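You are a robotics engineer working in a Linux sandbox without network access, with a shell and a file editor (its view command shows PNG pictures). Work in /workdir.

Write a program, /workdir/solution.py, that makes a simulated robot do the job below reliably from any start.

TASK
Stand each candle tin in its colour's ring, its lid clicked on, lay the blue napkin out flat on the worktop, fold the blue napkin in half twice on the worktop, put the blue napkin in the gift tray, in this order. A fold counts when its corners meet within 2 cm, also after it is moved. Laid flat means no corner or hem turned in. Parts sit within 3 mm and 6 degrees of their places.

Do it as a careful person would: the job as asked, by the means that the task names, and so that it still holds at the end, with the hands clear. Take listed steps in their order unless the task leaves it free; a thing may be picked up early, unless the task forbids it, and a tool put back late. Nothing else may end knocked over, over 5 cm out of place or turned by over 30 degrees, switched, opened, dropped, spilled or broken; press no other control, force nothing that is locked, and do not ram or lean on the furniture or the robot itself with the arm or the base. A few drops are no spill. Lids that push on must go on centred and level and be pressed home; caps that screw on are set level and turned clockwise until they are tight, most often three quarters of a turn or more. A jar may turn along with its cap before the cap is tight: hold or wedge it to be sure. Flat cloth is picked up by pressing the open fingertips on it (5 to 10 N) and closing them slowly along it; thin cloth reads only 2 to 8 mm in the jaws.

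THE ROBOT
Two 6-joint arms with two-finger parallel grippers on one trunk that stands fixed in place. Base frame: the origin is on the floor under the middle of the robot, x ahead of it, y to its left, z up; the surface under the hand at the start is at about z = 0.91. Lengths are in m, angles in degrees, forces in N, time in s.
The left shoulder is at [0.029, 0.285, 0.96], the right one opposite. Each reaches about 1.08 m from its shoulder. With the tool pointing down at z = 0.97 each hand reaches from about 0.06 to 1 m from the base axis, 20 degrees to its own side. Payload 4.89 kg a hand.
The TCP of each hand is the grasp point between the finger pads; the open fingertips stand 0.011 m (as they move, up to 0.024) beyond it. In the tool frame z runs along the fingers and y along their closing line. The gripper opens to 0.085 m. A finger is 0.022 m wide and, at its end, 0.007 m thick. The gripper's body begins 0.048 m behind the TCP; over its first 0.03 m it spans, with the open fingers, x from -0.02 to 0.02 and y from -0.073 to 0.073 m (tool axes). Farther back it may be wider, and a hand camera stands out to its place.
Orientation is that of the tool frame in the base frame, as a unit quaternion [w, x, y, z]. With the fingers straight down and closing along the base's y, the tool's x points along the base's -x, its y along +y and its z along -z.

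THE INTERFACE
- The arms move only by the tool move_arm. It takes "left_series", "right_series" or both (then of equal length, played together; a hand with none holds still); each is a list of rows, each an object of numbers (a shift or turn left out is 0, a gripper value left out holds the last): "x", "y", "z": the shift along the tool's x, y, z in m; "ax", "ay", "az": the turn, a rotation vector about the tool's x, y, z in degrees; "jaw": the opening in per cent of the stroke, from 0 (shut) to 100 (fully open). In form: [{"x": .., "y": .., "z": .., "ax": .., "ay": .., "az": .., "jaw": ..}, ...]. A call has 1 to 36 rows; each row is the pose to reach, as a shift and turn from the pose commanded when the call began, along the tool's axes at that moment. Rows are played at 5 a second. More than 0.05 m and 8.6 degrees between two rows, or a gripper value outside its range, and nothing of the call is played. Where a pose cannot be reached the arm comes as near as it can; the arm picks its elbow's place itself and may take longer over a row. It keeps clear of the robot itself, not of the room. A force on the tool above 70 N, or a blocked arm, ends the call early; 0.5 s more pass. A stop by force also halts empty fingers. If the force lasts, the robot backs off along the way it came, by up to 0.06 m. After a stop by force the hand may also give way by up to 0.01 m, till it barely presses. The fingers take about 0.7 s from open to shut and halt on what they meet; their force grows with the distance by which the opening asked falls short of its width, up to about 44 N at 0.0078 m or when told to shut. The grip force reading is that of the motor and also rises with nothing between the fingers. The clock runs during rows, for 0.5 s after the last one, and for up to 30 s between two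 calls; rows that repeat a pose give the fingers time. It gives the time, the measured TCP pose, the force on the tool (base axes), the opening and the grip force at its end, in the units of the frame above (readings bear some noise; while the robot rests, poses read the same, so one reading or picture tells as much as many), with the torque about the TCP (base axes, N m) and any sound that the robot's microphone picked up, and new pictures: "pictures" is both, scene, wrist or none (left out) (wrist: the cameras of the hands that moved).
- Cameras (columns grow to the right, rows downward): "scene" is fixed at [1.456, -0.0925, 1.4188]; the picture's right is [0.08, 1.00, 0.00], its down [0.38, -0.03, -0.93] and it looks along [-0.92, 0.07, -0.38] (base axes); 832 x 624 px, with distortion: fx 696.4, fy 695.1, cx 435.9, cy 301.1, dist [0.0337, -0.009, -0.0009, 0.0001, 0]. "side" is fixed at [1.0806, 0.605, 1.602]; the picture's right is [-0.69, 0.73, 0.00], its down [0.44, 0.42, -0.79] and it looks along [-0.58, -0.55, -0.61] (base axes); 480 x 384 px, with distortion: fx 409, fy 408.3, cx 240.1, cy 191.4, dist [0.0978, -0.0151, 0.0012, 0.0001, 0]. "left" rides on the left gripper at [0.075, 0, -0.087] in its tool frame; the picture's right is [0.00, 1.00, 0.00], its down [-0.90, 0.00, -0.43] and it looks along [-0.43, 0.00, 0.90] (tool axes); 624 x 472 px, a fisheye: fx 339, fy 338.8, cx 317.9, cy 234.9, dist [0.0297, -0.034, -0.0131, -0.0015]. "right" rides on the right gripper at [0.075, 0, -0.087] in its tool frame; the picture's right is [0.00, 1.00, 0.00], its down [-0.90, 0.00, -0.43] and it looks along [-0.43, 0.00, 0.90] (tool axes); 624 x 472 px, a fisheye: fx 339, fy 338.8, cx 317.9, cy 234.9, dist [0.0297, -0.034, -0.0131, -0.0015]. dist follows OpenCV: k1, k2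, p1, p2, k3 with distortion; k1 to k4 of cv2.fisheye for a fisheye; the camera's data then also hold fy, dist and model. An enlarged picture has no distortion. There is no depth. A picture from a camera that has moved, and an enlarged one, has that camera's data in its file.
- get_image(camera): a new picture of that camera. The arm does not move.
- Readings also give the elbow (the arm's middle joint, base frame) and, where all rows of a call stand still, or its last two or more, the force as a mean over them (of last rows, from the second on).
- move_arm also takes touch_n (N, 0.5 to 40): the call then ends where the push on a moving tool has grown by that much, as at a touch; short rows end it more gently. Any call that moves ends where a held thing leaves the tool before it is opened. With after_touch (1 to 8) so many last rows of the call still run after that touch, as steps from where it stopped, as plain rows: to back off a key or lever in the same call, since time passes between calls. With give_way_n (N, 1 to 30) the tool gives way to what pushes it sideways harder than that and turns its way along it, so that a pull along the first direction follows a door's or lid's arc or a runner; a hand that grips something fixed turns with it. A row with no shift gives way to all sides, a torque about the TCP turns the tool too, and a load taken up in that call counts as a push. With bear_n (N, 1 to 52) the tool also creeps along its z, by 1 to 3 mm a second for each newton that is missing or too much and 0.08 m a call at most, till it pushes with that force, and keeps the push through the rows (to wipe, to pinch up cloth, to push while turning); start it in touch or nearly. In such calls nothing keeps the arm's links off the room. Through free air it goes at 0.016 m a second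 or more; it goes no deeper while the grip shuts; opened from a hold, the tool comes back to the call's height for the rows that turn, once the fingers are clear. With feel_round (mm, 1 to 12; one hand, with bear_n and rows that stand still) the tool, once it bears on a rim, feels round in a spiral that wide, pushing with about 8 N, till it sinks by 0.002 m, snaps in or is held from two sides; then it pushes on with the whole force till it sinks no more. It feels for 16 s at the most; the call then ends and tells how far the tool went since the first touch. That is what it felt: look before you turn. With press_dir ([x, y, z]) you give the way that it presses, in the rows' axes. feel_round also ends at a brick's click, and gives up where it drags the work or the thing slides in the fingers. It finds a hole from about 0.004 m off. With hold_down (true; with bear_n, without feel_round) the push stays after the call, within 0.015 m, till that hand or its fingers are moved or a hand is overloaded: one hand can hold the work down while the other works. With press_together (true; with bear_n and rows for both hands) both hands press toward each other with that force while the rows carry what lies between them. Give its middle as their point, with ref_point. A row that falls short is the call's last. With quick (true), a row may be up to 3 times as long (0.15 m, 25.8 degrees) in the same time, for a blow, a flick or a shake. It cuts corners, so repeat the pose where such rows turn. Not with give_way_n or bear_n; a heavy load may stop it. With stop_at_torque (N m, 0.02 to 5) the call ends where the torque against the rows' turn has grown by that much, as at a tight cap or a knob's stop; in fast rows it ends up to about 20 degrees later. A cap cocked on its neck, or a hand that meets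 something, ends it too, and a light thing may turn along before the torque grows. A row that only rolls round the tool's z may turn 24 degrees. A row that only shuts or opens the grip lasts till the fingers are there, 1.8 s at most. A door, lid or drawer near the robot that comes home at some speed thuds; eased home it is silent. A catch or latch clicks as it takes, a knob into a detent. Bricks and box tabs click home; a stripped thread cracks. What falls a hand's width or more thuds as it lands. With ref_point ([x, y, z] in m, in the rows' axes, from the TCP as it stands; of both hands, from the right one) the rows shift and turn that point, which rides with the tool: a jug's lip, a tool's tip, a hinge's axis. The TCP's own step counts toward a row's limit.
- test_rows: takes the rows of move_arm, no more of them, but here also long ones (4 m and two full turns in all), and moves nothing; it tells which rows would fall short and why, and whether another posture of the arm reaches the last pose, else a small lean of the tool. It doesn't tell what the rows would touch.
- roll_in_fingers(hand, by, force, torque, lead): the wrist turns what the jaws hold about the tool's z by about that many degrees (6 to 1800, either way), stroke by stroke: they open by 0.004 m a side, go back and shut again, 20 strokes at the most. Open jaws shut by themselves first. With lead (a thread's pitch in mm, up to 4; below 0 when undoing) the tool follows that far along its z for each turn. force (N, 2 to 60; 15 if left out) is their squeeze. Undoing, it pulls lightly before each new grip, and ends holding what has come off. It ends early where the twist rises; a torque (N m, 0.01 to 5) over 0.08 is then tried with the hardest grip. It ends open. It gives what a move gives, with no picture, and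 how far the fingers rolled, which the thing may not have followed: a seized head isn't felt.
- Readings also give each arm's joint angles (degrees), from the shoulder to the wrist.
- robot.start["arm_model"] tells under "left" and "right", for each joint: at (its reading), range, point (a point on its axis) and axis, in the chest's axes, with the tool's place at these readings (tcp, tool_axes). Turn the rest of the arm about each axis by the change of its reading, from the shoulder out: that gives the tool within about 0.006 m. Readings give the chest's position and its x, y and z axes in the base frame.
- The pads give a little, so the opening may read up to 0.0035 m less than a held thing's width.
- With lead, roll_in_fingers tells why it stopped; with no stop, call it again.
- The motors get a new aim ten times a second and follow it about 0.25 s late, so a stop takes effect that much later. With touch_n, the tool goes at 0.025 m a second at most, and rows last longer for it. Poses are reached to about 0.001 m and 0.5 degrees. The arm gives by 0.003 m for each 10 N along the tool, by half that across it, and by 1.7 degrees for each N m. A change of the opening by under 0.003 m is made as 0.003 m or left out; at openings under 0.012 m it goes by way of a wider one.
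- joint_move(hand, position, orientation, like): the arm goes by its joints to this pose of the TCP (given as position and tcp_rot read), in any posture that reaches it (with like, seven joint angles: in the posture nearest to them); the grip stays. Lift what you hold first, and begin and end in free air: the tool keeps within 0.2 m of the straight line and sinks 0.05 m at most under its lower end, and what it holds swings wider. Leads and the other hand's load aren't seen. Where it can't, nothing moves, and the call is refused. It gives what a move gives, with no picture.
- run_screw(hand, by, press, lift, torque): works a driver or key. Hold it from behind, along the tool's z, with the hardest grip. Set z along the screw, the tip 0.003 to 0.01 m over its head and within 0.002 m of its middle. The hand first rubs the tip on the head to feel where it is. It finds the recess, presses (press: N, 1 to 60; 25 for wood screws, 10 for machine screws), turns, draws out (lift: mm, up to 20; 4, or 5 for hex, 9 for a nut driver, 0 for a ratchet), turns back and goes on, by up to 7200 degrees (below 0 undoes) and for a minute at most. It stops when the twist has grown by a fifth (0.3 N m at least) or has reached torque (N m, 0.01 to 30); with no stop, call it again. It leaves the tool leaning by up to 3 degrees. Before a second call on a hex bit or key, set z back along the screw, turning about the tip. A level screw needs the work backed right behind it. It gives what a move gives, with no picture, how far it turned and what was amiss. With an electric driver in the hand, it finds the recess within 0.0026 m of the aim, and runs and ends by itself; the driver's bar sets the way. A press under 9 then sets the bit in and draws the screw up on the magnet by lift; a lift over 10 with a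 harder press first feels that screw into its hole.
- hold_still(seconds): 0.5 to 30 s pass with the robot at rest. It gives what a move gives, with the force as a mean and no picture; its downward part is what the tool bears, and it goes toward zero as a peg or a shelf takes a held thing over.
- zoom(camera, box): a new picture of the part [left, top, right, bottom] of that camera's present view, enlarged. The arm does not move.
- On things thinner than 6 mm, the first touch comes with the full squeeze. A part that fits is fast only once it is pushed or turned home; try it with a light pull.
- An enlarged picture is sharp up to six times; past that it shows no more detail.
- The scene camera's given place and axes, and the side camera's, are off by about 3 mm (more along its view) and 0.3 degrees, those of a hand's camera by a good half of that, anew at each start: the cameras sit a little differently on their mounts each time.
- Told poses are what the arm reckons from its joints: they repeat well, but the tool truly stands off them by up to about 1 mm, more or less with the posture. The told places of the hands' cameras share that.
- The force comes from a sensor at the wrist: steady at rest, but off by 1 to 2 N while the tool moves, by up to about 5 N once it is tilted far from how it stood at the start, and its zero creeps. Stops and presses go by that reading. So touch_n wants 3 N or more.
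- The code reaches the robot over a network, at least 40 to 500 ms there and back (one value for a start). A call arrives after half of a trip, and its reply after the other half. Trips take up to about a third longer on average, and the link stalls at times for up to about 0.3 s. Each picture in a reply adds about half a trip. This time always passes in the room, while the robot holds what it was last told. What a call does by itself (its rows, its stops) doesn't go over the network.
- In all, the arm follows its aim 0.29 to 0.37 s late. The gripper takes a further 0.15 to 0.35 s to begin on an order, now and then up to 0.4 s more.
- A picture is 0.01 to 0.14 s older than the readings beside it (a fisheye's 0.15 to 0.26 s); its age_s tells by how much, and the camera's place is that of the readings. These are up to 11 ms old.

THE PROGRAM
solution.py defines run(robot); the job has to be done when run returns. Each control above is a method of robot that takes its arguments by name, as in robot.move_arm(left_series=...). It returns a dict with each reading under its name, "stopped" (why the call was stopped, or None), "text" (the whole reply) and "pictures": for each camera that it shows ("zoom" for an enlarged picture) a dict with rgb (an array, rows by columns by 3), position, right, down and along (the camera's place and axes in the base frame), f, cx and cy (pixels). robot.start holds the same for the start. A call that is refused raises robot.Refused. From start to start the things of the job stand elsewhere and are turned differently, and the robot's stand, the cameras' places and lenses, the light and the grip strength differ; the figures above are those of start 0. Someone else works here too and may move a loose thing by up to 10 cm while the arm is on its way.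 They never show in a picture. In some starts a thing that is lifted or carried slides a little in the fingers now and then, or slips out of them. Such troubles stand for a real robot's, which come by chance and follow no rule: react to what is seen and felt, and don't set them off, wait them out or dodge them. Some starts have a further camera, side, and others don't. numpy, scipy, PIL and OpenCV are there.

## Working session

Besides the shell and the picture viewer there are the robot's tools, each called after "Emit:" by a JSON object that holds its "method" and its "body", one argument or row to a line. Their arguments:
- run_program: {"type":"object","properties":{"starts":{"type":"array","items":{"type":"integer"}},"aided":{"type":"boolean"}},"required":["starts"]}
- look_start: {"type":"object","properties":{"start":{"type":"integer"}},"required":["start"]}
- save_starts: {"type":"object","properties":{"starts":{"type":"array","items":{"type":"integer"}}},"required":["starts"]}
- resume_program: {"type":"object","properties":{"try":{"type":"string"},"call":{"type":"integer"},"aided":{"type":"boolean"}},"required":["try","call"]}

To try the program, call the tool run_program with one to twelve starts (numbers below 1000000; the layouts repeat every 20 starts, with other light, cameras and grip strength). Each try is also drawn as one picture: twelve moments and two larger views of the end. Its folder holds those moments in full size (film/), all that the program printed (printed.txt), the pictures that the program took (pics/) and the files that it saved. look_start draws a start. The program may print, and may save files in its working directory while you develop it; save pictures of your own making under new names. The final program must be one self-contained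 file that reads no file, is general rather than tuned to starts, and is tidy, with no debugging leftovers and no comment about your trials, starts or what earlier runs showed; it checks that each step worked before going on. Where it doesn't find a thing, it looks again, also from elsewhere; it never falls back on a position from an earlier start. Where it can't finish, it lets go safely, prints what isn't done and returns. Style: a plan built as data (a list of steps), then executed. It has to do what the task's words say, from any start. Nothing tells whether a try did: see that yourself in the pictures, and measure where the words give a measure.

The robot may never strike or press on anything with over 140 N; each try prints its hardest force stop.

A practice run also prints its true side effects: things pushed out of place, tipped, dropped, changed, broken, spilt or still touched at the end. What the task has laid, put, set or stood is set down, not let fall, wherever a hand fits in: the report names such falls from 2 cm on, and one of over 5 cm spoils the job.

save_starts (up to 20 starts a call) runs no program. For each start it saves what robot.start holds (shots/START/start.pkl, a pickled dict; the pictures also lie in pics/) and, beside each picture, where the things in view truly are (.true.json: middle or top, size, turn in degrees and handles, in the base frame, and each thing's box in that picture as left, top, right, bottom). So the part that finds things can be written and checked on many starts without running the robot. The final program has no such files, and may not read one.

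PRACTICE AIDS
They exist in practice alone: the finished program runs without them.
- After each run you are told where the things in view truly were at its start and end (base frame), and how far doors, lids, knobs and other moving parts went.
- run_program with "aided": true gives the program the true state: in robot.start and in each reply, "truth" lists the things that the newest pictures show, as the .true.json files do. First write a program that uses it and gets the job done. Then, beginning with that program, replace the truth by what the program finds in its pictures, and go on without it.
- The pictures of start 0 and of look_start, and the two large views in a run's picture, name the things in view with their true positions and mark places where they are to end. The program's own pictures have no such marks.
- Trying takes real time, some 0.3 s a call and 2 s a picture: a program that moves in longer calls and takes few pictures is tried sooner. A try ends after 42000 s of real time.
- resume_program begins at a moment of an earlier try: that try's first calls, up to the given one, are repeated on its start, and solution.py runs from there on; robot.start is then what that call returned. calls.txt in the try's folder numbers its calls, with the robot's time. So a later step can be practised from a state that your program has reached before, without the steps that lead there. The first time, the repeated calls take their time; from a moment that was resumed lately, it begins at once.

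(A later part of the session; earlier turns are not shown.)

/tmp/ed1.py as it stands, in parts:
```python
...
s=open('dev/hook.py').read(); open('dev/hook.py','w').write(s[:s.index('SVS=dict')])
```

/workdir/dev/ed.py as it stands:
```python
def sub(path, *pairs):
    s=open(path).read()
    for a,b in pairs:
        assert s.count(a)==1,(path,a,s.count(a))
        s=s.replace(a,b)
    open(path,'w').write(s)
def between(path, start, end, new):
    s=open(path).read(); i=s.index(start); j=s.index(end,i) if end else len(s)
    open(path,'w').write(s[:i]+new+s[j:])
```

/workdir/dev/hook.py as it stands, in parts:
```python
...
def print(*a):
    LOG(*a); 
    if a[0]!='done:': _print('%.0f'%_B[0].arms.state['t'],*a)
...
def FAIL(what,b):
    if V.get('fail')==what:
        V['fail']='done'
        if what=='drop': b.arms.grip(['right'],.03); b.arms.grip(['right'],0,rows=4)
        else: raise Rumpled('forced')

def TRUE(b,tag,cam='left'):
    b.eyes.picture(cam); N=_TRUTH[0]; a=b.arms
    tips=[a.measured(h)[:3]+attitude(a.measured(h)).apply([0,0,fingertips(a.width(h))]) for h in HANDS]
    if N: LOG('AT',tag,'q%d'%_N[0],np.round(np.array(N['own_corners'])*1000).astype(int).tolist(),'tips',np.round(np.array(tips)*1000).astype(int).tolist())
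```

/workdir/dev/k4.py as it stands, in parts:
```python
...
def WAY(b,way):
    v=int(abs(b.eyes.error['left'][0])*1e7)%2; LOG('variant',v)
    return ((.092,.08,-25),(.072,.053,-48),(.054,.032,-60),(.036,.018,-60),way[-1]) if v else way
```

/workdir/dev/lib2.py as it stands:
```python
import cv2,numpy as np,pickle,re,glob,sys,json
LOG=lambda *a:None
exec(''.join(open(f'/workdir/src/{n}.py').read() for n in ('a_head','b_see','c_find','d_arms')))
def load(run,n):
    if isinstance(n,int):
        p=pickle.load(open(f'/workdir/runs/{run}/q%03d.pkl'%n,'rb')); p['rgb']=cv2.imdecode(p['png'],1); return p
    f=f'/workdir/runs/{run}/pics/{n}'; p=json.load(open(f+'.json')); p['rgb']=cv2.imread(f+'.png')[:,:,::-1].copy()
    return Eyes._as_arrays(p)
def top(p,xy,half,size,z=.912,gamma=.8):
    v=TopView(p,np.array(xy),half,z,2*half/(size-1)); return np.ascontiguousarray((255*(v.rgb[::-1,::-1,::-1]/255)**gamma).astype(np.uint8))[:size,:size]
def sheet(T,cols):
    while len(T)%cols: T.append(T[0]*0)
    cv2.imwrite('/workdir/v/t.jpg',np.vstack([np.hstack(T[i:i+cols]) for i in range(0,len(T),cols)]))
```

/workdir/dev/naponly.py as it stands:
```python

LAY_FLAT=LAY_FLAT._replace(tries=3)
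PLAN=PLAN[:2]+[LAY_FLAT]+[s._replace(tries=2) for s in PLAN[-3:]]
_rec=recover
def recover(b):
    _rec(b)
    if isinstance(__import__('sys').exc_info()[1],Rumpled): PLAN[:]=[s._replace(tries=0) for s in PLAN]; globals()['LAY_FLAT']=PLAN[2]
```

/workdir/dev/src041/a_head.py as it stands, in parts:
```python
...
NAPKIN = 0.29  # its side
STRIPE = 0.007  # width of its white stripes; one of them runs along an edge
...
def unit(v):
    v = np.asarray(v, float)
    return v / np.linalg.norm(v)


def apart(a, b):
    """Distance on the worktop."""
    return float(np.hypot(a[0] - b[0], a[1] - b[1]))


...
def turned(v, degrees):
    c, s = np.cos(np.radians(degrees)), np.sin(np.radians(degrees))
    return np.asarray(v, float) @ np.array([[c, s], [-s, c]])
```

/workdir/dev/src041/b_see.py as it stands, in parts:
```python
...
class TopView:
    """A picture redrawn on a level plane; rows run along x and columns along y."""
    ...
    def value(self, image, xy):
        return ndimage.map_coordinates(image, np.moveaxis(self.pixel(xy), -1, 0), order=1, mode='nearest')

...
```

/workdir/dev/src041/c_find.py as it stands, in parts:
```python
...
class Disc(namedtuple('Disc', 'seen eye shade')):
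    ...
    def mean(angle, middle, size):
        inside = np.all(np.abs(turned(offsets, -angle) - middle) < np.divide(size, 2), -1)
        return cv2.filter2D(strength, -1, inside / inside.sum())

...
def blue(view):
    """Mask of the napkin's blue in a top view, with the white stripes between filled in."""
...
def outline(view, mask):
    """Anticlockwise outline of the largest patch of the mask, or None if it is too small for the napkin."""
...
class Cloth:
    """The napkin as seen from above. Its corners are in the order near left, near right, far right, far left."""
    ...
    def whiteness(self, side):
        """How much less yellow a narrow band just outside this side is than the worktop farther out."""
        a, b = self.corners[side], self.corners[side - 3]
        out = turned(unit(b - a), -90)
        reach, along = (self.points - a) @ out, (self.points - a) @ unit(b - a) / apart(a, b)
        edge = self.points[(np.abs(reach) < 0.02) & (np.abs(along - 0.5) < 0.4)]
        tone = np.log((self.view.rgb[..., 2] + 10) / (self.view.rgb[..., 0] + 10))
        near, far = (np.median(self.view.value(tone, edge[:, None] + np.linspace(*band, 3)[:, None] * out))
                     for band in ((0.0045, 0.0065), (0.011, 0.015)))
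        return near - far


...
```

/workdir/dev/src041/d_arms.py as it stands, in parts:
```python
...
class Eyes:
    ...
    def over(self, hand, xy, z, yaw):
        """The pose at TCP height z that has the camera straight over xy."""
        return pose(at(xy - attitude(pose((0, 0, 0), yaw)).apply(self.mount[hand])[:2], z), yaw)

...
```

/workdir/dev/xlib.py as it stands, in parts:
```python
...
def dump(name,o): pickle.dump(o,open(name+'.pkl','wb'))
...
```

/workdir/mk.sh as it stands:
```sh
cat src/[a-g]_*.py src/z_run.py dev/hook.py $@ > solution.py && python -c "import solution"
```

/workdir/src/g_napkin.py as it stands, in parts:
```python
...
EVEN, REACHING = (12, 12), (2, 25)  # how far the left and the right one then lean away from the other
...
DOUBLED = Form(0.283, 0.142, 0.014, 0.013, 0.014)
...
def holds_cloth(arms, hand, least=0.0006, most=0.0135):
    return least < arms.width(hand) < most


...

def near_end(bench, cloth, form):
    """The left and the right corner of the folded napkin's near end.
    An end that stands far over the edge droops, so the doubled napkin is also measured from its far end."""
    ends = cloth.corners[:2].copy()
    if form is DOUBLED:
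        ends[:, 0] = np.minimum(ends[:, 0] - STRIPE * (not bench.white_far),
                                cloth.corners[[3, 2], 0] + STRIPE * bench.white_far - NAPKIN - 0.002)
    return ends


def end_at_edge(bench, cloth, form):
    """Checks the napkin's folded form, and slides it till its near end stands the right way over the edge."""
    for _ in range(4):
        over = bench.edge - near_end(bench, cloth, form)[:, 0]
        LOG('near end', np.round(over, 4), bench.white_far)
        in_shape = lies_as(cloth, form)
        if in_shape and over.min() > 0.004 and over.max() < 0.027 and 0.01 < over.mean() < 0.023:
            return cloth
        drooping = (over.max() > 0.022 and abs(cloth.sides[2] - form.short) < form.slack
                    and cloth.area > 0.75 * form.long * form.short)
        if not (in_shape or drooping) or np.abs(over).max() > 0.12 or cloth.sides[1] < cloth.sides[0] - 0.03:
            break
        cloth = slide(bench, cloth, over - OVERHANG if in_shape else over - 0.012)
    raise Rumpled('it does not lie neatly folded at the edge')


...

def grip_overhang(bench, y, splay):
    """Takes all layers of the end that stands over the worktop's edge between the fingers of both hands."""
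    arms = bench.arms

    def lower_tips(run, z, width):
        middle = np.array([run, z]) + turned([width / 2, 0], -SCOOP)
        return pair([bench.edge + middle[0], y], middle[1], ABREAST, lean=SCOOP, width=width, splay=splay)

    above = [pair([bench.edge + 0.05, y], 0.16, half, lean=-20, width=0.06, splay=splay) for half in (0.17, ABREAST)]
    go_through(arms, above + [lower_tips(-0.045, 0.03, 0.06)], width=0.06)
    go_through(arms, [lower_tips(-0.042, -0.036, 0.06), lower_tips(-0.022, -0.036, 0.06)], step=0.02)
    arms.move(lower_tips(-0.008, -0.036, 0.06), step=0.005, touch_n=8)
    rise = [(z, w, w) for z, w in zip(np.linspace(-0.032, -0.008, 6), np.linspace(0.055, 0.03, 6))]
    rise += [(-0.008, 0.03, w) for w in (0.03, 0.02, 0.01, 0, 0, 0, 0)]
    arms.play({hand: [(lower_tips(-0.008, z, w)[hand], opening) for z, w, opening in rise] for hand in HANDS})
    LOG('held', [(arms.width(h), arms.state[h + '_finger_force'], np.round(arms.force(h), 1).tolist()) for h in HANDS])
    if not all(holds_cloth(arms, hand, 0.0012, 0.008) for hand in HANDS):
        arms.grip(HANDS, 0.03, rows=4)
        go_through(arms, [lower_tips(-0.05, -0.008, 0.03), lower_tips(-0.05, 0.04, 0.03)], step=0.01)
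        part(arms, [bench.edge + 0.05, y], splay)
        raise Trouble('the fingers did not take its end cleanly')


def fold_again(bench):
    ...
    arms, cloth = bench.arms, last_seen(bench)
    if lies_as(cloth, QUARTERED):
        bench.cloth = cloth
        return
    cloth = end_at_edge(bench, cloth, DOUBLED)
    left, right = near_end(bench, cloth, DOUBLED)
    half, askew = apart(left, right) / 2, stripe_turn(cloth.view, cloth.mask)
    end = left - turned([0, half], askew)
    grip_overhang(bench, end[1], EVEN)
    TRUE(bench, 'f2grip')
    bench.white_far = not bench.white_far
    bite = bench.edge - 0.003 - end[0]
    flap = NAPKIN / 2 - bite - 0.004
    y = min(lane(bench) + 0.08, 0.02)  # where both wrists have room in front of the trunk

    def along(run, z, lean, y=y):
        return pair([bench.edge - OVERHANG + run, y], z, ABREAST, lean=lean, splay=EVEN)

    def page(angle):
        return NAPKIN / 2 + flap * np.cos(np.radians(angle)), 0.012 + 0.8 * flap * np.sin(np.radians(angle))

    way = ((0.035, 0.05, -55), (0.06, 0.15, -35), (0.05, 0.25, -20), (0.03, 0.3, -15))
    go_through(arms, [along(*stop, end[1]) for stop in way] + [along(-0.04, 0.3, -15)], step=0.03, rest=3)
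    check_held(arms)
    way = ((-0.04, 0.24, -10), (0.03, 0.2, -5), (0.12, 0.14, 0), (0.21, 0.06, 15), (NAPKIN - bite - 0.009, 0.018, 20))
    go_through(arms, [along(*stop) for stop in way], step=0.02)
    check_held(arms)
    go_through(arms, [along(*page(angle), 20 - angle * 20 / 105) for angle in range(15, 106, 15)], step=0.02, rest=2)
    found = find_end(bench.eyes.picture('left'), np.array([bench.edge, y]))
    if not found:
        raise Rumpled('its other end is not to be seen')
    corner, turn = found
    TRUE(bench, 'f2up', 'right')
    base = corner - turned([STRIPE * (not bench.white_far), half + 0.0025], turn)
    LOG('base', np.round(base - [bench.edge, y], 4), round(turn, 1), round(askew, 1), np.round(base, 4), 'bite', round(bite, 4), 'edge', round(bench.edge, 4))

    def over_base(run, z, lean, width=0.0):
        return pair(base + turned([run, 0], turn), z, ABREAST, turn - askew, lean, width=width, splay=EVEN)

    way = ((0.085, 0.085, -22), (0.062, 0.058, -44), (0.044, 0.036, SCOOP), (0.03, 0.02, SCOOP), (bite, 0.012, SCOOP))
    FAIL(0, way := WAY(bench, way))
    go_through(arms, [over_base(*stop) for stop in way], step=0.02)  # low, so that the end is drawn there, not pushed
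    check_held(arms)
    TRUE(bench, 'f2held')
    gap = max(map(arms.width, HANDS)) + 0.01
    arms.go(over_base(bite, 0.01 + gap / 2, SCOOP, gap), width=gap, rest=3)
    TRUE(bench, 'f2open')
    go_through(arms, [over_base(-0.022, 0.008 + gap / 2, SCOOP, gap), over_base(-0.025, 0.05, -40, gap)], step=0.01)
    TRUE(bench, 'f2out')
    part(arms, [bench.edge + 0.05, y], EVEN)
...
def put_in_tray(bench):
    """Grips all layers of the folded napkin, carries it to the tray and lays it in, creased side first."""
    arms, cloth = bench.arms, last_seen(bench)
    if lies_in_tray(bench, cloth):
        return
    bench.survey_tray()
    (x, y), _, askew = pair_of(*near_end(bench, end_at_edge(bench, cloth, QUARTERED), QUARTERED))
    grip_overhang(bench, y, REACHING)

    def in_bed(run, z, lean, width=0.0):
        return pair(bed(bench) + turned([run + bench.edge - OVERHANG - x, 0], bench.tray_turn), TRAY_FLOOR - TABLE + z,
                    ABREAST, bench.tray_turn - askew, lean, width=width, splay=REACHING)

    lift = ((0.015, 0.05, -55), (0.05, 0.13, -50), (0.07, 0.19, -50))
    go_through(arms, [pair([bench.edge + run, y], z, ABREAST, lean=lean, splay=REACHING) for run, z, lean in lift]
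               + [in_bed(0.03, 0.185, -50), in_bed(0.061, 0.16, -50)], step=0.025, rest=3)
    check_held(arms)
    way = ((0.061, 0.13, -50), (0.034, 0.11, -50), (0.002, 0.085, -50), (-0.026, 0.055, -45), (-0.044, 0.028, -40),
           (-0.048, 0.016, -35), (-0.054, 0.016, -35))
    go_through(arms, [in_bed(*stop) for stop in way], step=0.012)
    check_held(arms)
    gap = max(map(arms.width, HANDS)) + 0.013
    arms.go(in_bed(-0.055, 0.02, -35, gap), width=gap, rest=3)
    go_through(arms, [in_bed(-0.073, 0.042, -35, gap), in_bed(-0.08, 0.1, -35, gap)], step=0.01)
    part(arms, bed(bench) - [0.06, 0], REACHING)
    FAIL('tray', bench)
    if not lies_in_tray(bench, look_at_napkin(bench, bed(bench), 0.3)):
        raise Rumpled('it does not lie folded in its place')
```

```bash
cd /workdir; grep -h 'half.*\(True\|False\)' runs/044_start*/log.txt | cut -c1-70; for s in 508 513 512 505; do echo == $s; sed -n '/AT f2held/,$p' runs/044_start$s/log.txt | grep -v 'done\|cal ' | cut -c1-165; done; for d in runs/044_start*; do grep ' held' $d/log.txt | tail -3 | sed 's/, \[[^]]*\]//g' | tr '\n' ' '; echo; done
```

```text
102 half 0.13428296999680844 True 0.19623727 0.087066114
99 half 0.1356202449926456 True 0.16358316 0.062152028
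170 half 0.13516014808989674 True 0.1818288 0.080838084
219 half 0.13556763000985148 False 0.13655555 0.17851692
107 half 0.1359716753476509 False 0.12238866 0.12910473
103 half 0.1353394582589701 True 0.18845409 0.073700845
153 half 0.13587040462147917 True 0.22884607 0.04066795
158 half 0.13594763968284815 True 0.13619444 0.10231078
185 half 0.13461326200202664 True 0.18330474 0.1287049
111 half 0.1359761810345866 True 0.13736776 0.02673763
159 half 0.13609825800552164 True 0.20428827 0.041867733
99 half 0.13494352234543575 True 0.18393347 0.06881291
== 508
157 AT f2held q18 [[533, -27, 888], [546, -31, 924], [545, -30, 924], [533, -24, 896]] tips [[570, 91, 922], [554, -7, 922]]
159 AT f2open q19 [[535, -27, 885], [546, -30, 926], [543, -28, 926], [534, -24, 894]] tips [[571, 91, 925], [554, -7, 926]]
161 AT f2out q20 [[534, -27, 886], [544, -31, 912], [540, -28, 911], [533, -24, 895]] tips [[533, 97, 959], [516, -1, 960]]
168 CLOTH q21 ['fold_again'] sides [140 136 147 145] bulge 6 area 0.240 turn -8 blunt 3 [[553, 113], [538, -26], [672, -53], [697, 93]]
168   TRUE [[534, -27, 886], [544, -31, 912], [540, -28, 911], [533, -24, 895]] open 0.26 top 0.928 d [ 5 10 18 21 26 28]
168 near end [0.0063 0.021 ] True
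171 near end [0.0063 0.021 ] True
186 held [(0.002, 33.9, [1.8, -1.2, -0.8]), (0.0077, 23.9, [0.0, 3.1, -1.1])]
192 held [(0.002, 33.5, [1.3, -1.3, -0.4]), (0.0077, 22.5, [0.7, 1.7, -0.9])]
197 held [(0.002, 33.9, [1.3, -2.1, 0.1]), (0.0077, 23.3, [0.2, 1.6, -0.8])]
207 CLOTH q23 ['put_in_tray'] sides [151 154 153 156] bulge 7 area 0.268 turn -3 blunt 3 [[625, 385], [617, 235], [771, 223], [781, 375]]
207   TRUE [[611, 238, 916], [638, 236, 921], [633, 239, 920], [614, 243, 917]] open 0.28 top 0.932 d [ 6  6 20 22 25 28]
== 513
241 AT f2held q20 [[441, -49, 885], [445, -50, 928], [444, -47, 928], [438, -44, 890]] tips [[457, 71, 921], [455, -28, 922]]
244 AT f2open q21 [[443, -49, 884], [444, -48, 930], [441, -45, 928], [438, -44, 889]] tips [[457, 71, 926], [454, -28, 925]]
247 AT f2out q22 [[443, -49, 883], [442, -50, 910], [440, -47, 905], [438, -44, 889]] tips [[419, 72, 960], [417, -28, 959]]
254 CLOTH q23 ['fold_again'] sides [144 129 145 132] bulge 3 area 0.225 turn -1 blunt 3 [[446, 95], [439, -49], [568, -51], [578, 93]]
254   TRUE [[443, -49, 883], [442, -50, 910], [440, -47, 905], [438, -44, 889]] open 0.24 top 0.927 d [ 6  9 16 22 22 27]
254 near end [0.0133 0.0199] False
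258 near end [0.0133 0.0199] False
281 held [(0.0109, 35.7, [-1.0, -1.9, 1.8]), (0.0031, 38.0, [0.0, 1.0, 0.5])]
290 trouble with "the napkin put in the tray": the fingers did not take its end cleanly
299 CLOTH q25 ['put_in_tray'] sides [145 122 143 130] bulge 5 area 0.213 turn -2 blunt 1 [[445, 95], [445, -50], [566, -53], [575, 90]]
299   TRUE [[451, -48, 885], [438, -49, 908], [437, -45, 902], [433, -42, 888]] open 0.24 top 0.927 d [ 7 15 19 22 22 26]
301 CLOTH q26 ['put_in_tray'] sides [141 131 146 133] bulge 4 area 0.222 turn -3 blunt 2 [[444, 95], [437, -46], [568, -55], [577, 90]]
301   TRUE [[451, -48, 885], [438, -49, 908], [437, -45, 902], [433, -42, 888]] open 0.24 top 0.927 d [ 7 15 19 22 22 26]
305 near end [0.015  0.0218] False
323 held [(0.0045, 37.6, [-1.1, -2.0, 2.9]), (0.0036, 37.5, [-0.6, 0.8, -0.9])]
329 held [(0.0045, 38.0, [-1.0, -2.3, 2.0]), (0.0031, 38.2, [0.0, 1.5, -2.7])]
334 held [(0.0045, 37.5, [0.0, -1.1, 1.4]), (0.0031, 37.5, [0.6, 1.0, -0.3])]
346 CLOTH q28 ['put_in_tray'] sides [149 143 150 146] bulge 5 area 0.255 turn 0 blunt 4 [[518, 335], [519, 187], [661, 185], [664, 335]]
346   TRUE [[509, 191, 916], [528, 190, 924], [524, 193, 920], [510, 197, 919]] open 0.25 top 0.933 d [ 6  7 15 16 20 21]
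== 512
209 AT f2held q20 [[484, -29, 898], [487, -32, 928], [487, -27, 928], [484, -27, 900]] tips [[513, 89, 922], [500, -10, 922]]
211 AT f2open q21 [[486, -29, 894], [486, -30, 927], [484, -26, 928], [487, -27, 896]] tips [[513, 88, 925], [500, -10, 926]]
214 AT f2out q22 [[488, -29, 891], [486, -31, 904], [483, -27, 902], [488, -27, 893]] tips [[477, 93, 960], [464, -6, 960]]
220 CLOTH q23 ['fold_again'] sides [144 139 145 145] bulge 4 area 0.240 turn -7 blunt 4 [[501, 113], [484, -30], [621, -48], [645, 94]]
220   TRUE [[488, -29, 891], [486, -31, 904], [483, -27, 902], [488, -27, 893]] open 0.26 top 0.925 d [ 3  5 10 12 12 13]
220 near end [0.0086 0.0264] False
224 near end [0.0086 0.0264] False
239 held [(0.0032, 28.9, [-0.5, -1.3, -0.2]), (0.0032, 28.3, [-1.9, 1.6, 4.6])]
244 held [(0.0032, 28.9, [-1.9, -2.3, -1.3]), (0.0032, 29.2, [-0.8, 2.2, 0.3])]
249 held [(0.0032, 29.5, [-1.2, -2.0, -1.0]), (0.0032, 28.5, [-0.3, 1.4, 0.3])]
260 CLOTH q25 ['put_in_tray'] sides [145 145 147 143] bulge 4 area 0.249 turn -2 blunt 2 [[582, 331], [575, 187], [721, 182], [725, 329]]
260   TRUE [[574, 186, 916], [580, 186, 921], [576, 190, 920], [573, 187, 916]] open 0.27 top 0.929 d [1 6 6 6 8 9]
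== 505
277 AT f2held q21 [[539, -40, 905], [554, -38, 925], [554, -33, 925], [541, -34, 907]] tips [[565, 84, 923], [559, -16, 922]]
280 AT f2open q22 [[538, -40, 906], [553, -35, 927], [553, -33, 925], [541, -34, 907]] tips [[565, 84, 926], [559, -16, 926]]
283 AT f2out q23 [[539, -40, 906], [551, -36, 919], [551, -33, 918], [541, -34, 907]] tips [[528, 85, 960], [522, -13, 959]]
291 CLOTH q24 ['fold_again'] sides [143 140 147 143] bulge 4 area 0.242 turn -2 blunt 2 [[551, 106], [546, -36], [685, -44], [695, 103]]
291   TRUE [[539, -40, 906], [551, -36, 919], [551, -33, 918], [541, -34, 907]] open 0.27 top 0.926 d [ 3  6 15 16 18 18]
291 near end [0.0086 0.0144] True
295 near end [0.0086 0.0144] True
316 held [(0.0024, 40.5, [0.1, 1.5, -0.6]), (0.0036, 10.9, [-4.9, -2.2, 0.5])]
322 held [(0.0024, 40.0, [-0.1, -0.1, -0.5]), (0.0032, 9.5, [1.6, -0.9, 1.0])]
327 held [(0.0024, 39.9, [-0.1, -0.2, -0.7]), (0.0032, 10.8, [2.2, -0.8, 1.3])]
339 CLOTH q26 ['put_in_tray'] sides [149 144 150 149] bulge 6 area 0.258 turn 0 blunt 5 [[627, 338], [627, 189], [771, 186], [776, 336]]
339   TRUE [[619, 187, 916], [636, 192, 923], [635, 194, 922], [621, 191, 917]] open 0.27 top 0.932 d [ 2  5 15 16 18 19]
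181 held [(0.0032, 29.8), (0.0036, 29.9)] 187 held [(0.0032, 29.5), (0.0032, 29.8)] 192 held [(0.0032, 30.0), (0.0032, 29.3)] 
178 held [(0.0032, 30.8), (0.0032, 31.3)] 185 held [(0.0029, 30.7), (0.0032, 30.9)] 189 held [(0.0029, 30.8), (0.0032, 31.4)] 
255 held [(0.0029, 36.7), (0.0031, 36.8)] 262 held [(0.0029, 36.5), (0.0031, 36.7)] 266 held [(0.0029, 36.6), (0.0031, 36.7)] 
316 held [(0.0024, 40.5), (0.0036, 10.9)] 322 held [(0.0024, 40.0), (0.0032, 9.5)] 327 held [(0.0024, 39.9), (0.0032, 10.8)] 
186 held [(0.002, 33.9), (0.0077, 23.9)] 192 held [(0.002, 33.5), (0.0077, 22.5)] 197 held [(0.002, 33.9), (0.0077, 23.3)] 
186 held [(0.0031, 30.6), (0.0039, 11.2)] 192 held [(0.0031, 30.5), (0.0031, 10.4)] 197 held [(0.0029, 30.5), (0.0036, 11.0)] 
246 held [(0.0027, 36.4), (0.0032, 36.4)] 252 held [(0.0027, 36.8), (0.0032, 36.9)] 257 held [(0.0027, 37.3), (0.0032, 37.1)] 
239 held [(0.0032, 28.9), (0.0032, 28.3)] 244 held [(0.0032, 28.9), (0.0032, 29.2)] 249 held [(0.0032, 29.5), (0.0032, 28.5)] 
323 held [(0.0045, 37.6), (0.0036, 37.5)] 329 held [(0.0045, 38.0), (0.0031, 38.2)] 334 held [(0.0045, 37.5), (0.0031, 37.5)] 
193 held [(0.0032, 34.0), (0.0032, 33.8)] 200 held [(0.0029, 34.0), (0.0029, 33.1)] 205 held [(0.0029, 34.1), (0.0029, 34.2)] 
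241 held [(0.0029, 28.7), (0.004, 10.7)] 247 held [(0.0029, 28.7), (0.0032, 9.0)] 251 held [(0.0029, 28.4), (0.0036, 9.6)] 
178 held [(0.0028, 36.0), (0.0032, 35.9)] 184 held [(0.0028, 35.4), (0.0032, 35.5)] 189 held [(0.0028, 35.6), (0.0032, 35.9)] 
```

```bash
cd /workdir && cat > dev/t_white.py <<'EOF'
exec(open('dev/lib2.py').read())
import ast
# profiles across the two side edges of the flat napkin, for all aided runs
S=[]
for d in sorted(glob.glob('runs/0[234][0-9]_start*/log.txt')):
    run=d.split('/')[1]; q=None; T=None
    for l in open(d):
        m=re.search(r'CLOTH q(\d+).*?(\[\[.*\]\])',l)
        if m: q=int(m[1]); C=np.array(ast.literal_eval(m[2]))/1000; T=None
        m=re.search(r'  TRUE (\[\[.*?\]\])',l)
        if m: T=np.array(ast.literal_eval(m[1]))
        if re.search(r'half .* (True|False)',l) and T is not None:
            try: p=load(run,q)
            except Exception as e: continue
            S.append((run,q,p,C.mean(0),bool(T[0,1]>T[1,1])))
pickle.dump(S,open('/tmp/white.pkl','wb')); print(len(S),sum(s[4] for s in S))
T=[]; out=[]
for run,q,p,xy,wl in S:
    v=TopView(p,xy,.3,.912); m=blue(v); c=Cloth(v,m,outline(v,m)); d=(c.whiteness(3)-c.whiteness(1))*(1 if wl else -1); out.append((d,run,p,xy))
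out.sort(key=lambda o:o[0]); print([(round(float(o[0]),3),o[1][:3]+o[1][9:]) for o in out[:14]])
sheet([top(p,xy,.19,380,gamma=1) for _,_,p,xy in out[:4]],4)
EOF
python dev/t_white.py
```

```text
84 77
[(-0.036, '044505'), (-0.01, '044508'), (0.036, '044512'), (0.052, '027285'), (0.055, '035405'), (0.056, '039425'), (0.057, '040425'), (0.058, '027299'), (0.061, '044513'), (0.064, '035411'), (0.069, '039423'), (0.071, '039435'), (0.071, '040423'), (0.074, '039447')]
```

View /workdir/v/t.jpg

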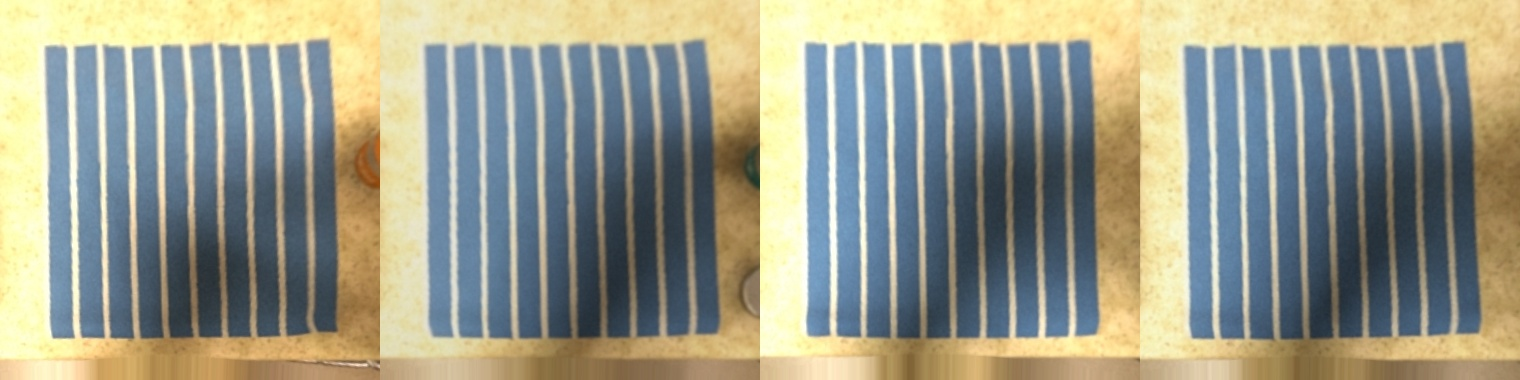

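```bash
cd /workdir && cat > dev/t_white2.py <<'EOF'
exec(open('dev/lib2.py').read())
S=pickle.load(open('/tmp/white.pkl','rb')); P=[]
R=np.arange(-.012,.0201,.001)
def prof(self,side):
    a, b = self.corners[side], self.corners[side - 3]
    out = turned(unit(b - a), -90)
    reach, along = (self.points - a) @ out, (self.points - a) @ unit(b - a) / apart(a, b)
    edge = self.points[(np.abs(reach) < 0.02) & (np.abs(along - 0.5) < 0.4)]
    return np.stack([self.view.value(self.view.rgb[...,k],edge[:,None]+R[:,None]*out) for k in range(3)],-1)
for run,q,p,xy,wl in S:
    v=TopView(p,xy,.3,.912); m=blue(v); c=Cloth(v,m,outline(v,m)); P.append((run,prof(c,3 if wl else 1),prof(c,1 if wl else 3)))
pickle.dump(P,open('/tmp/prof.pkl','wb'))
T=[]
for run,w,n in P:
    if run[:3]+run[9:] in ('044505','044508','044512','027285','044511','035405'):
        im=np.full((260,250,3),255,np.uint8)
        for X,th in ((w,2),(n,1)):
            M=X.mean(0)
            for k,col in enumerate(((0,0,255),(0,160,0),(255,0,0))): cv2.polylines(im,[np.stack([np.arange(33)*7.5,259-M[:,k]],-1).astype(np.int32)],False,col,th,cv2.LINE_AA)
        cv2.line(im,(90,0),(90,260),(0,0,0)); cv2.putText(im,run[9:],(3,15),0,.5,(0,0,0)); T.append(im)
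sheet(T,6)
EOF
python dev/t_white2.py
```

```text
(no output)
```

View /workdir/v/t.jpg

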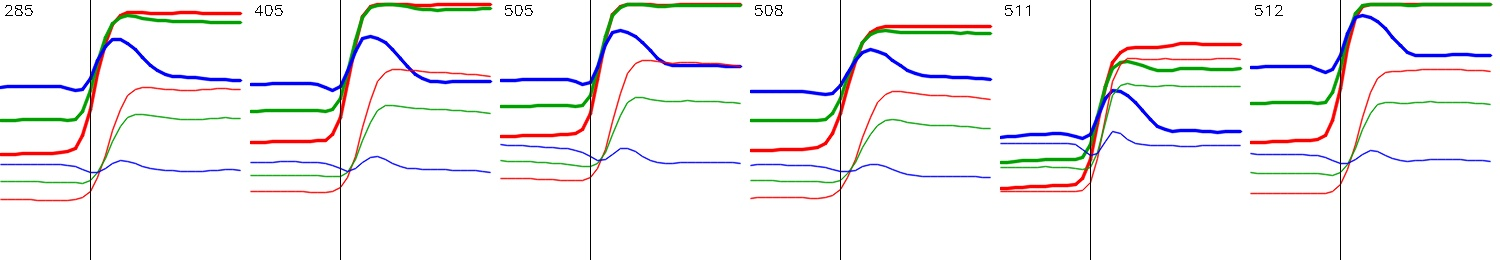

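```bash
cd /workdir && cat > /tmp/w.py <<'EOF'
import pickle,numpy as np
P=pickle.load(open('/tmp/prof.pkl','rb')); R=np.arange(-12,21)
def band(X,a,b): return X[:,(R>=a)&(R<=b)].mean(1)
for name,f in (('lin',lambda X:X[...,2]),('log',lambda X:100*np.log(X[...,2]+10))):
  for a,b in ((-3,9),(-2,8),(0,7),(-1,7),(0,8),(1,7),(-3,7)):
    for w in (.5,.35):
      def m(X):
        B=f(X); return np.median(band(B,a,b)-w*band(B,-9,-5)-(1-w)*band(B,12,16))
      W=np.array([m(p[1]) for p in P]); N=np.array([m(p[2]) for p in P]); d=W-N
      print(name,a,b,w,'white %.1f..%.1f plain %.1f..%.1f diff min %.1f mean %.1f ratio %.1f'%(W.min(),W.max(),N.min(),N.max(),d.min(),d.mean(),d.mean()/d.std()),P[d.argmin()][0])
EOF
python /tmp/w.py | sort -k13 -n -r | awk '{print}' | sort -t' ' -k15 -n -r | head -8
```

```text
log 0 8 0.5 white 11.8..18.5 plain -2.3..3.1 diff min 9.5 mean 13.9 ratio 10.7 044_start508
log 1 7 0.5 white 13.8..22.1 plain -1.6..4.7 diff min 10.4 mean 15.6 ratio 10.4 044_start508
log 0 7 0.5 white 12.0..20.1 plain -2.2..3.1 diff min 9.1 mean 14.5 ratio 9.4 044_start508
log -1 7 0.5 white 9.9..18.2 plain -2.5..2.9 diff min 7.1 mean 12.7 ratio 7.6 044_start508
log -2 8 0.5 white 8.6..15.5 plain -2.5..2.7 diff min 6.0 mean 11.0 ratio 7.4 044_start508
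log -3 9 0.5 white 7.3..13.4 plain -2.2..2.3 diff min 5.2 mean 9.6 ratio 7.1 044_start508
log 1 7 0.35 white 12.8..23.6 plain -1.6..5.7 diff min 7.9 mean 15.0 ratio 6.2 044_start508
log 0 8 0.35 white 10.7..20.1 plain -2.5..4.3 diff min 6.7 mean 13.3 ratio 6.1 044_start508
```

```bash
cd /workdir && python - <<'EOF'
import sys; sys.path.insert(0,'dev')
from ed import sub
sub('src/c_find.py',
('"""How much less yellow a narrow band just outside this side is than the worktop farther out."""',
 '"""How much more blue light a narrow band just outside this side gives than the cloth and the worktop beside it."""'),
('''        tone = np.log((self.view.rgb[..., 2] + 10) / (self.view.rgb[..., 0] + 10))
        near, far = (np.median(self.view.value(tone, edge[:, None] + np.linspace(*band, 3)[:, None] * out))
                     for band in ((0.0045, 0.0065), (0.011, 0.015)))
        return near - far
''','''        tone = np.log(self.view.rgb[..., 2] + 10)
        within, near, far = (self.view.value(tone, edge[:, None] + np.linspace(*band, 9)[:, None] * out).mean(1)
                             for band in ((-0.009, -0.005), (0, 0.008), (0.012, 0.016)))
        return np.median(near - (within + far) / 2)
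'''))
EOF
python dev/t_white.py
for d in runs/035_start* runs/040_start* runs/044_start*; do g=$(grep -m1 'AT f2grip' $d/log.txt | sed 's/.*tips//'); b=$(grep -m1 ' base ' $d/log.txt | sed 's/.*base//; s/bite.*edge//'); u=$(grep -m1 'AT f2up' $d/log.txt | sed 's/.*tips//'); [ -n "$b" ] && echo "${d: -3} $g $u $b" | sed 's/\[\[[0-9]*, \(-\?[0-9]*\), [0-9]*\], \[[^]]*\]\]/\1/g; s/  */ /g'; done
```

```text
84 77
[(0.095, '044508'), (0.104, '035411'), (0.109, '020103'), (0.116, '039428'), (0.12, '027299'), (0.122, '035405'), (0.123, '035408'), (0.126, '040447'), (0.126, '021201'), (0.127, '044505'), (0.128, '040428'), (0.128, '039420'), (0.128, '039423'), (0.128, '021206')]
400 120 121 [-0.016 0.003] -0.9 -0.3 [0.445 0.0733] 0.461
402 63 63 [-0.0185 0.0073] -2.2 -1.0 [0.3915 0.0205] 0.41
403 121 120 [-0.0152 -0.0041] 1.7 -0.2 [0.4958 0.0661] 0.511
405 65 65 [-0.0136 0.0183] -5.0 0.9 [0.5464 0.0334] 0.56
407 121 122 [-0.0103 -0.0041] 1.4 0.6 [0.4517 0.0674] 0.462
408 116 117 [-0.0124 -0.0174] 5.3 0.2 [0.5466 0.0489] 0.559
409 114 114 [-0.0155 0.0077] -1.9 1.4 [0.4445 0.0717] 0.46
411 13 13 [-0.0186 0.0118] -2.9 0.2 [ 0.3424 -0.0248] 0.361
414 15 14 [-0.0188 0.0035] -2.2 -2.2 [ 0.4422 -0.0316] 0.461
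415 68 67 [-0.0188 0.0037] -2.3 -0.8 [0.4912 0.0209] 0.51
418 117 118 [-0.0167 0.0198] -5.5 0.1 [0.3953 0.0868] 0.412
419 17 18 [-0.018 0.0151] -4.1 -0.5 [ 0.493 -0.017] 0.511
425 64 70 [-0.009 0.0029] 0.0 1.4 [0.551 0.0229] 0.56
427 120 69 [-0.0162 0.0087] -3.7 0.8 [0.4458 0.0287] 0.462
428 114 69 [-0.0121 0.0165] -3.1 0.5 [0.5469 0.0365] 0.559
429 117 70 [-0.0107 0.0122] -4.6 2.0 [0.4493 0.0322] 0.46
431 15 40 [-0.0119 -0.0122] 2.2 1.0 [ 0.3501 -0.0212] 0.362
438 121 70 [-0.0117 0.0029] -0.8 0.8 [0.4003 0.0229] 0.412
447 122 69 [-0.0144 0.001 ] -0.9 1.9 [0.4466 0.021 ] 0.461
451 13 41 [-0.0135 -0.0147] 5.6 0.8 [ 0.3465 -0.0237] 0.36
467 122 70 [-0.0165 0.0052] -2.0 0.5 [0.4455 0.0252] 0.462
487 119 70 [-0.0041 -0.0038] 1.0 4.0 [0.4579 0.0162] 0.462
500 119 70 [-0.0185 0.0118] -3.2 0.8 [0.4425 0.0318] 0.461
503 117 70 [-0.0176 0.012 ] -2.7 1.4 [0.4934 0.032 ] 0.511
504 119 70 [-0.0135 -0.0024] -0.6 0.6 [0.5475 0.0176] 0.561
505 61 70 [-0.01 0.0146] -3.0 0.5 [0.55 0.0346] 0.56
508 115 69 [-0.0098 0.0244] -7.8 1.8 [0.5492 0.0444] 0.559
509 116 70 [-0.0162 0.0053] -0.8 1.1 [0.4418 0.0253] 0.458
511 16 41 [-0.0162 0.0058] -0.2 0.6 [ 0.3438 -0.0032] 0.36
512 61 69 [-0.0142 0.0203] -6.1 1.3 [0.4958 0.0403] 0.51
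513 62 70 [-0.0155 0.0019] 0.4 1.5 [0.4435 0.0219] 0.459
516 119 70 [-0.0135 -0.0018] 0.6 1.5 [0.4475 0.0182] 0.461
517 115 70 [-0.014 0.0008] -0.0 2.1 [0.396 0.0208] 0.41
518 117 70 [-0.0152 -0.0041] 0.7 1.1 [0.3968 0.0159] 0.412
```

```bash
cd /workdir && cat > /tmp/sl.py <<'EOF'
import glob,re,ast,numpy as np
O=[]
for d in sorted(glob.glob('runs/02[1-9]_start*/log.txt')+glob.glob('runs/0[34][0-9]_start*/log.txt')):
    txt=open(d).read(); m=re.search(r'edge (0\.\d+)',txt)
    if not m: continue
    e=float(m[1])*1000; prev=None
    for l in txt.split('\n'):
        m=re.search(r"CLOTH q\d+ \['(\w+)'\].*area (\S+).*?(\[\[.*\]\])",l)
        if m: C=np.array(ast.literal_eval(m[3])); a=float(m[2]); t=int(l.split()[0]); new=True
        if 'near end' in l and new:
            new=False; o=np.array(re.search(r'\[(.*?)\]',l)[1].split(),float)*1000
            if a<.3: o=np.maximum(o,e-C[[3,2],0]+143)
            if prev is not None and t-prev[0]<25 and abs(a-prev[2])<.1: print('Q' if a<.3 else 'D',np.round(prev[1]).astype(int).tolist(),'->',np.round(o).astype(int).tolist(),end=' | ')
            else: O.append((a,*o))
            prev=(t,o,a)
O=np.array(O); D=O[(O[:,0]>.42)&(O[:,0]<.52)][:,1:]; print('\nD',len(D),np.percentile(D.min(1),[2,10,50]),np.percentile(D.max(1),[50,90,98]))
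EOF
python /tmp/sl.py
```

```text
Q [19, 36] -> [16, 20] | Q [12, 17] -> [20, 28] | Q [35, 36] -> [41, 17] | Q [41, 17] -> [28, 21] | Q [42, 40] -> [44, 26] | Q [44, 26] -> [35, 19] | Q [35, 19] -> [19, 16] | Q [45, 44] -> [49, 13] | Q [49, 13] -> [32, 19] | D [20, 26] -> [17, 17] | Q [34, 40] -> [16, 13] | Q [23, 21] -> [6, 24] | Q [6, 18] -> [15, 20] | 
D 78 [11.324 13.97  16.3  ] [17.8   20.53  22.414]
```

```bash
cd /workdir && python - <<'EOF'
import sys; sys.path.insert(0,'dev')
from ed import sub, between
between('src/g_napkin.py','def near_end(','def end_at_edge(','''def near_end(bench, cloth, form):
    """The left and the right corner of the folded napkin's near end.
    An end that stands far over the edge droops, so the napkin is also measured from its far end."""
    near, far = cloth.corners[:2], cloth.corners[[3, 2]]
    if form is DOUBLED:
        x = np.minimum(near[:, 0] - STRIPE * (not bench.white_far), far[:, 0] + STRIPE * bench.white_far - NAPKIN - 0.002)
    else:
        x = np.minimum(near[:, 0], far[:, 0] - NAPKIN / 2 + 0.002)
    return np.stack([x, near[:, 1]], -1)


''')
sub('src/g_napkin.py',
("over.min() > 0.004 and over.max() < 0.027 and 0.01 < over.mean() < 0.023","over.min() > 0.007 and over.max() < 0.025 and 0.011 < over.mean() < 0.022"),
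("    FAIL(0, way := WAY(bench, way))\n",""),
("        return NAPKIN / 2 + flap * np.cos","        return NAPKIN / 2 + 0.006 + flap * np.cos"),
("(NAPKIN - bite - 0.009, 0.018, 20)","(*page(0), 20)"),
("def grip_overhang(bench, y, splay):","def grip_overhang(bench, y, layers, splay):"),
("holds_cloth(arms, hand, 0.0012, 0.008)","holds_cloth(arms, hand, 0.00056 * layers, 0.006)"),
("grip_overhang(bench, end[1], EVEN)","grip_overhang(bench, end[1], 2, EVEN)"),
("grip_overhang(bench, y, REACHING)","grip_overhang(bench, y, 4, REACHING)"),
)
sub('src/g_napkin.py',("(*page(0), 20)","(NAPKIN - bite - 0.003, 0.018, 20)"))
EOF
sed -n '/^def fold_again/,/^def lies_in_tray/p' src/g_napkin.py | grep -v 'TRUE\|LOG'; ./mk.sh dev/naponly.py
```

```text
def fold_again(bench):
    """Draws the doubled napkin over the edge by one end till the other end stands over it, and lays end on end."""
    arms, cloth = bench.arms, last_seen(bench)
    if lies_as(cloth, QUARTERED):
        bench.cloth = cloth
        return
    cloth = end_at_edge(bench, cloth, DOUBLED)
    left, right = near_end(bench, cloth, DOUBLED)
    half, askew = apart(left, right) / 2, stripe_turn(cloth.view, cloth.mask)
    end = left - turned([0, half], askew)
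    grip_overhang(bench, end[1], 2, EVEN)
    bench.white_far = not bench.white_far
    bite = bench.edge - 0.003 - end[0]
    flap = NAPKIN / 2 - bite - 0.004
    y = min(lane(bench) + 0.08, 0.02)  # where both wrists have room in front of the trunk

    def along(run, z, lean, y=y):
        return pair([bench.edge - OVERHANG + run, y], z, ABREAST, lean=lean, splay=EVEN)

    def page(angle):
        return NAPKIN / 2 + 0.006 + flap * np.cos(np.radians(angle)), 0.012 + 0.8 * flap * np.sin(np.radians(angle))

    way = ((0.035, 0.05, -55), (0.06, 0.15, -35), (0.05, 0.25, -20), (0.03, 0.3, -15))
    go_through(arms, [along(*stop, end[1]) for stop in way] + [along(-0.04, 0.3, -15)], step=0.03, rest=3)
    check_held(arms)
    way = ((-0.04, 0.24, -10), (0.03, 0.2, -5), (0.12, 0.14, 0), (0.21, 0.06, 15), (NAPKIN - bite - 0.003, 0.018, 20))
    go_through(arms, [along(*stop) for stop in way], step=0.02)
    check_held(arms)
    go_through(arms, [along(*page(angle), 20 - angle * 20 / 105) for angle in range(15, 106, 15)], step=0.02, rest=2)
    found = find_end(bench.eyes.picture('left'), np.array([bench.edge, y]))
    if not found:
        raise Rumpled('its other end is not to be seen')
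    corner, turn = found
    base = corner - turned([STRIPE * (not bench.white_far), half + 0.0025], turn)

    def over_base(run, z, lean, width=0.0):
        return pair(base + turned([run, 0], turn), z, ABREAST, turn - askew, lean, width=width, splay=EVEN)

    way = ((0.085, 0.085, -22), (0.062, 0.058, -44), (0.044, 0.036, SCOOP), (0.03, 0.02, SCOOP), (bite, 0.012, SCOOP))
    go_through(arms, [over_base(*stop) for stop in way], step=0.02)  # low, so that the end is drawn there, not pushed
    check_held(arms)
    gap = max(map(arms.width, HANDS)) + 0.01
    arms.go(over_base(bite, 0.01 + gap / 2, SCOOP, gap), width=gap, rest=3)
    go_through(arms, [over_base(-0.022, 0.008 + gap / 2, SCOOP, gap), over_base(-0.025, 0.05, -40, gap)], step=0.01)
    part(arms, [bench.edge + 0.05, y], EVEN)
    bench.cloth = end_at_edge(bench, look_at_napkin(bench, base + [NAPKIN / 4, 0], 0.3), QUARTERED)
    FAIL('f2', bench)


def lies_in_tray(bench, cloth):
```

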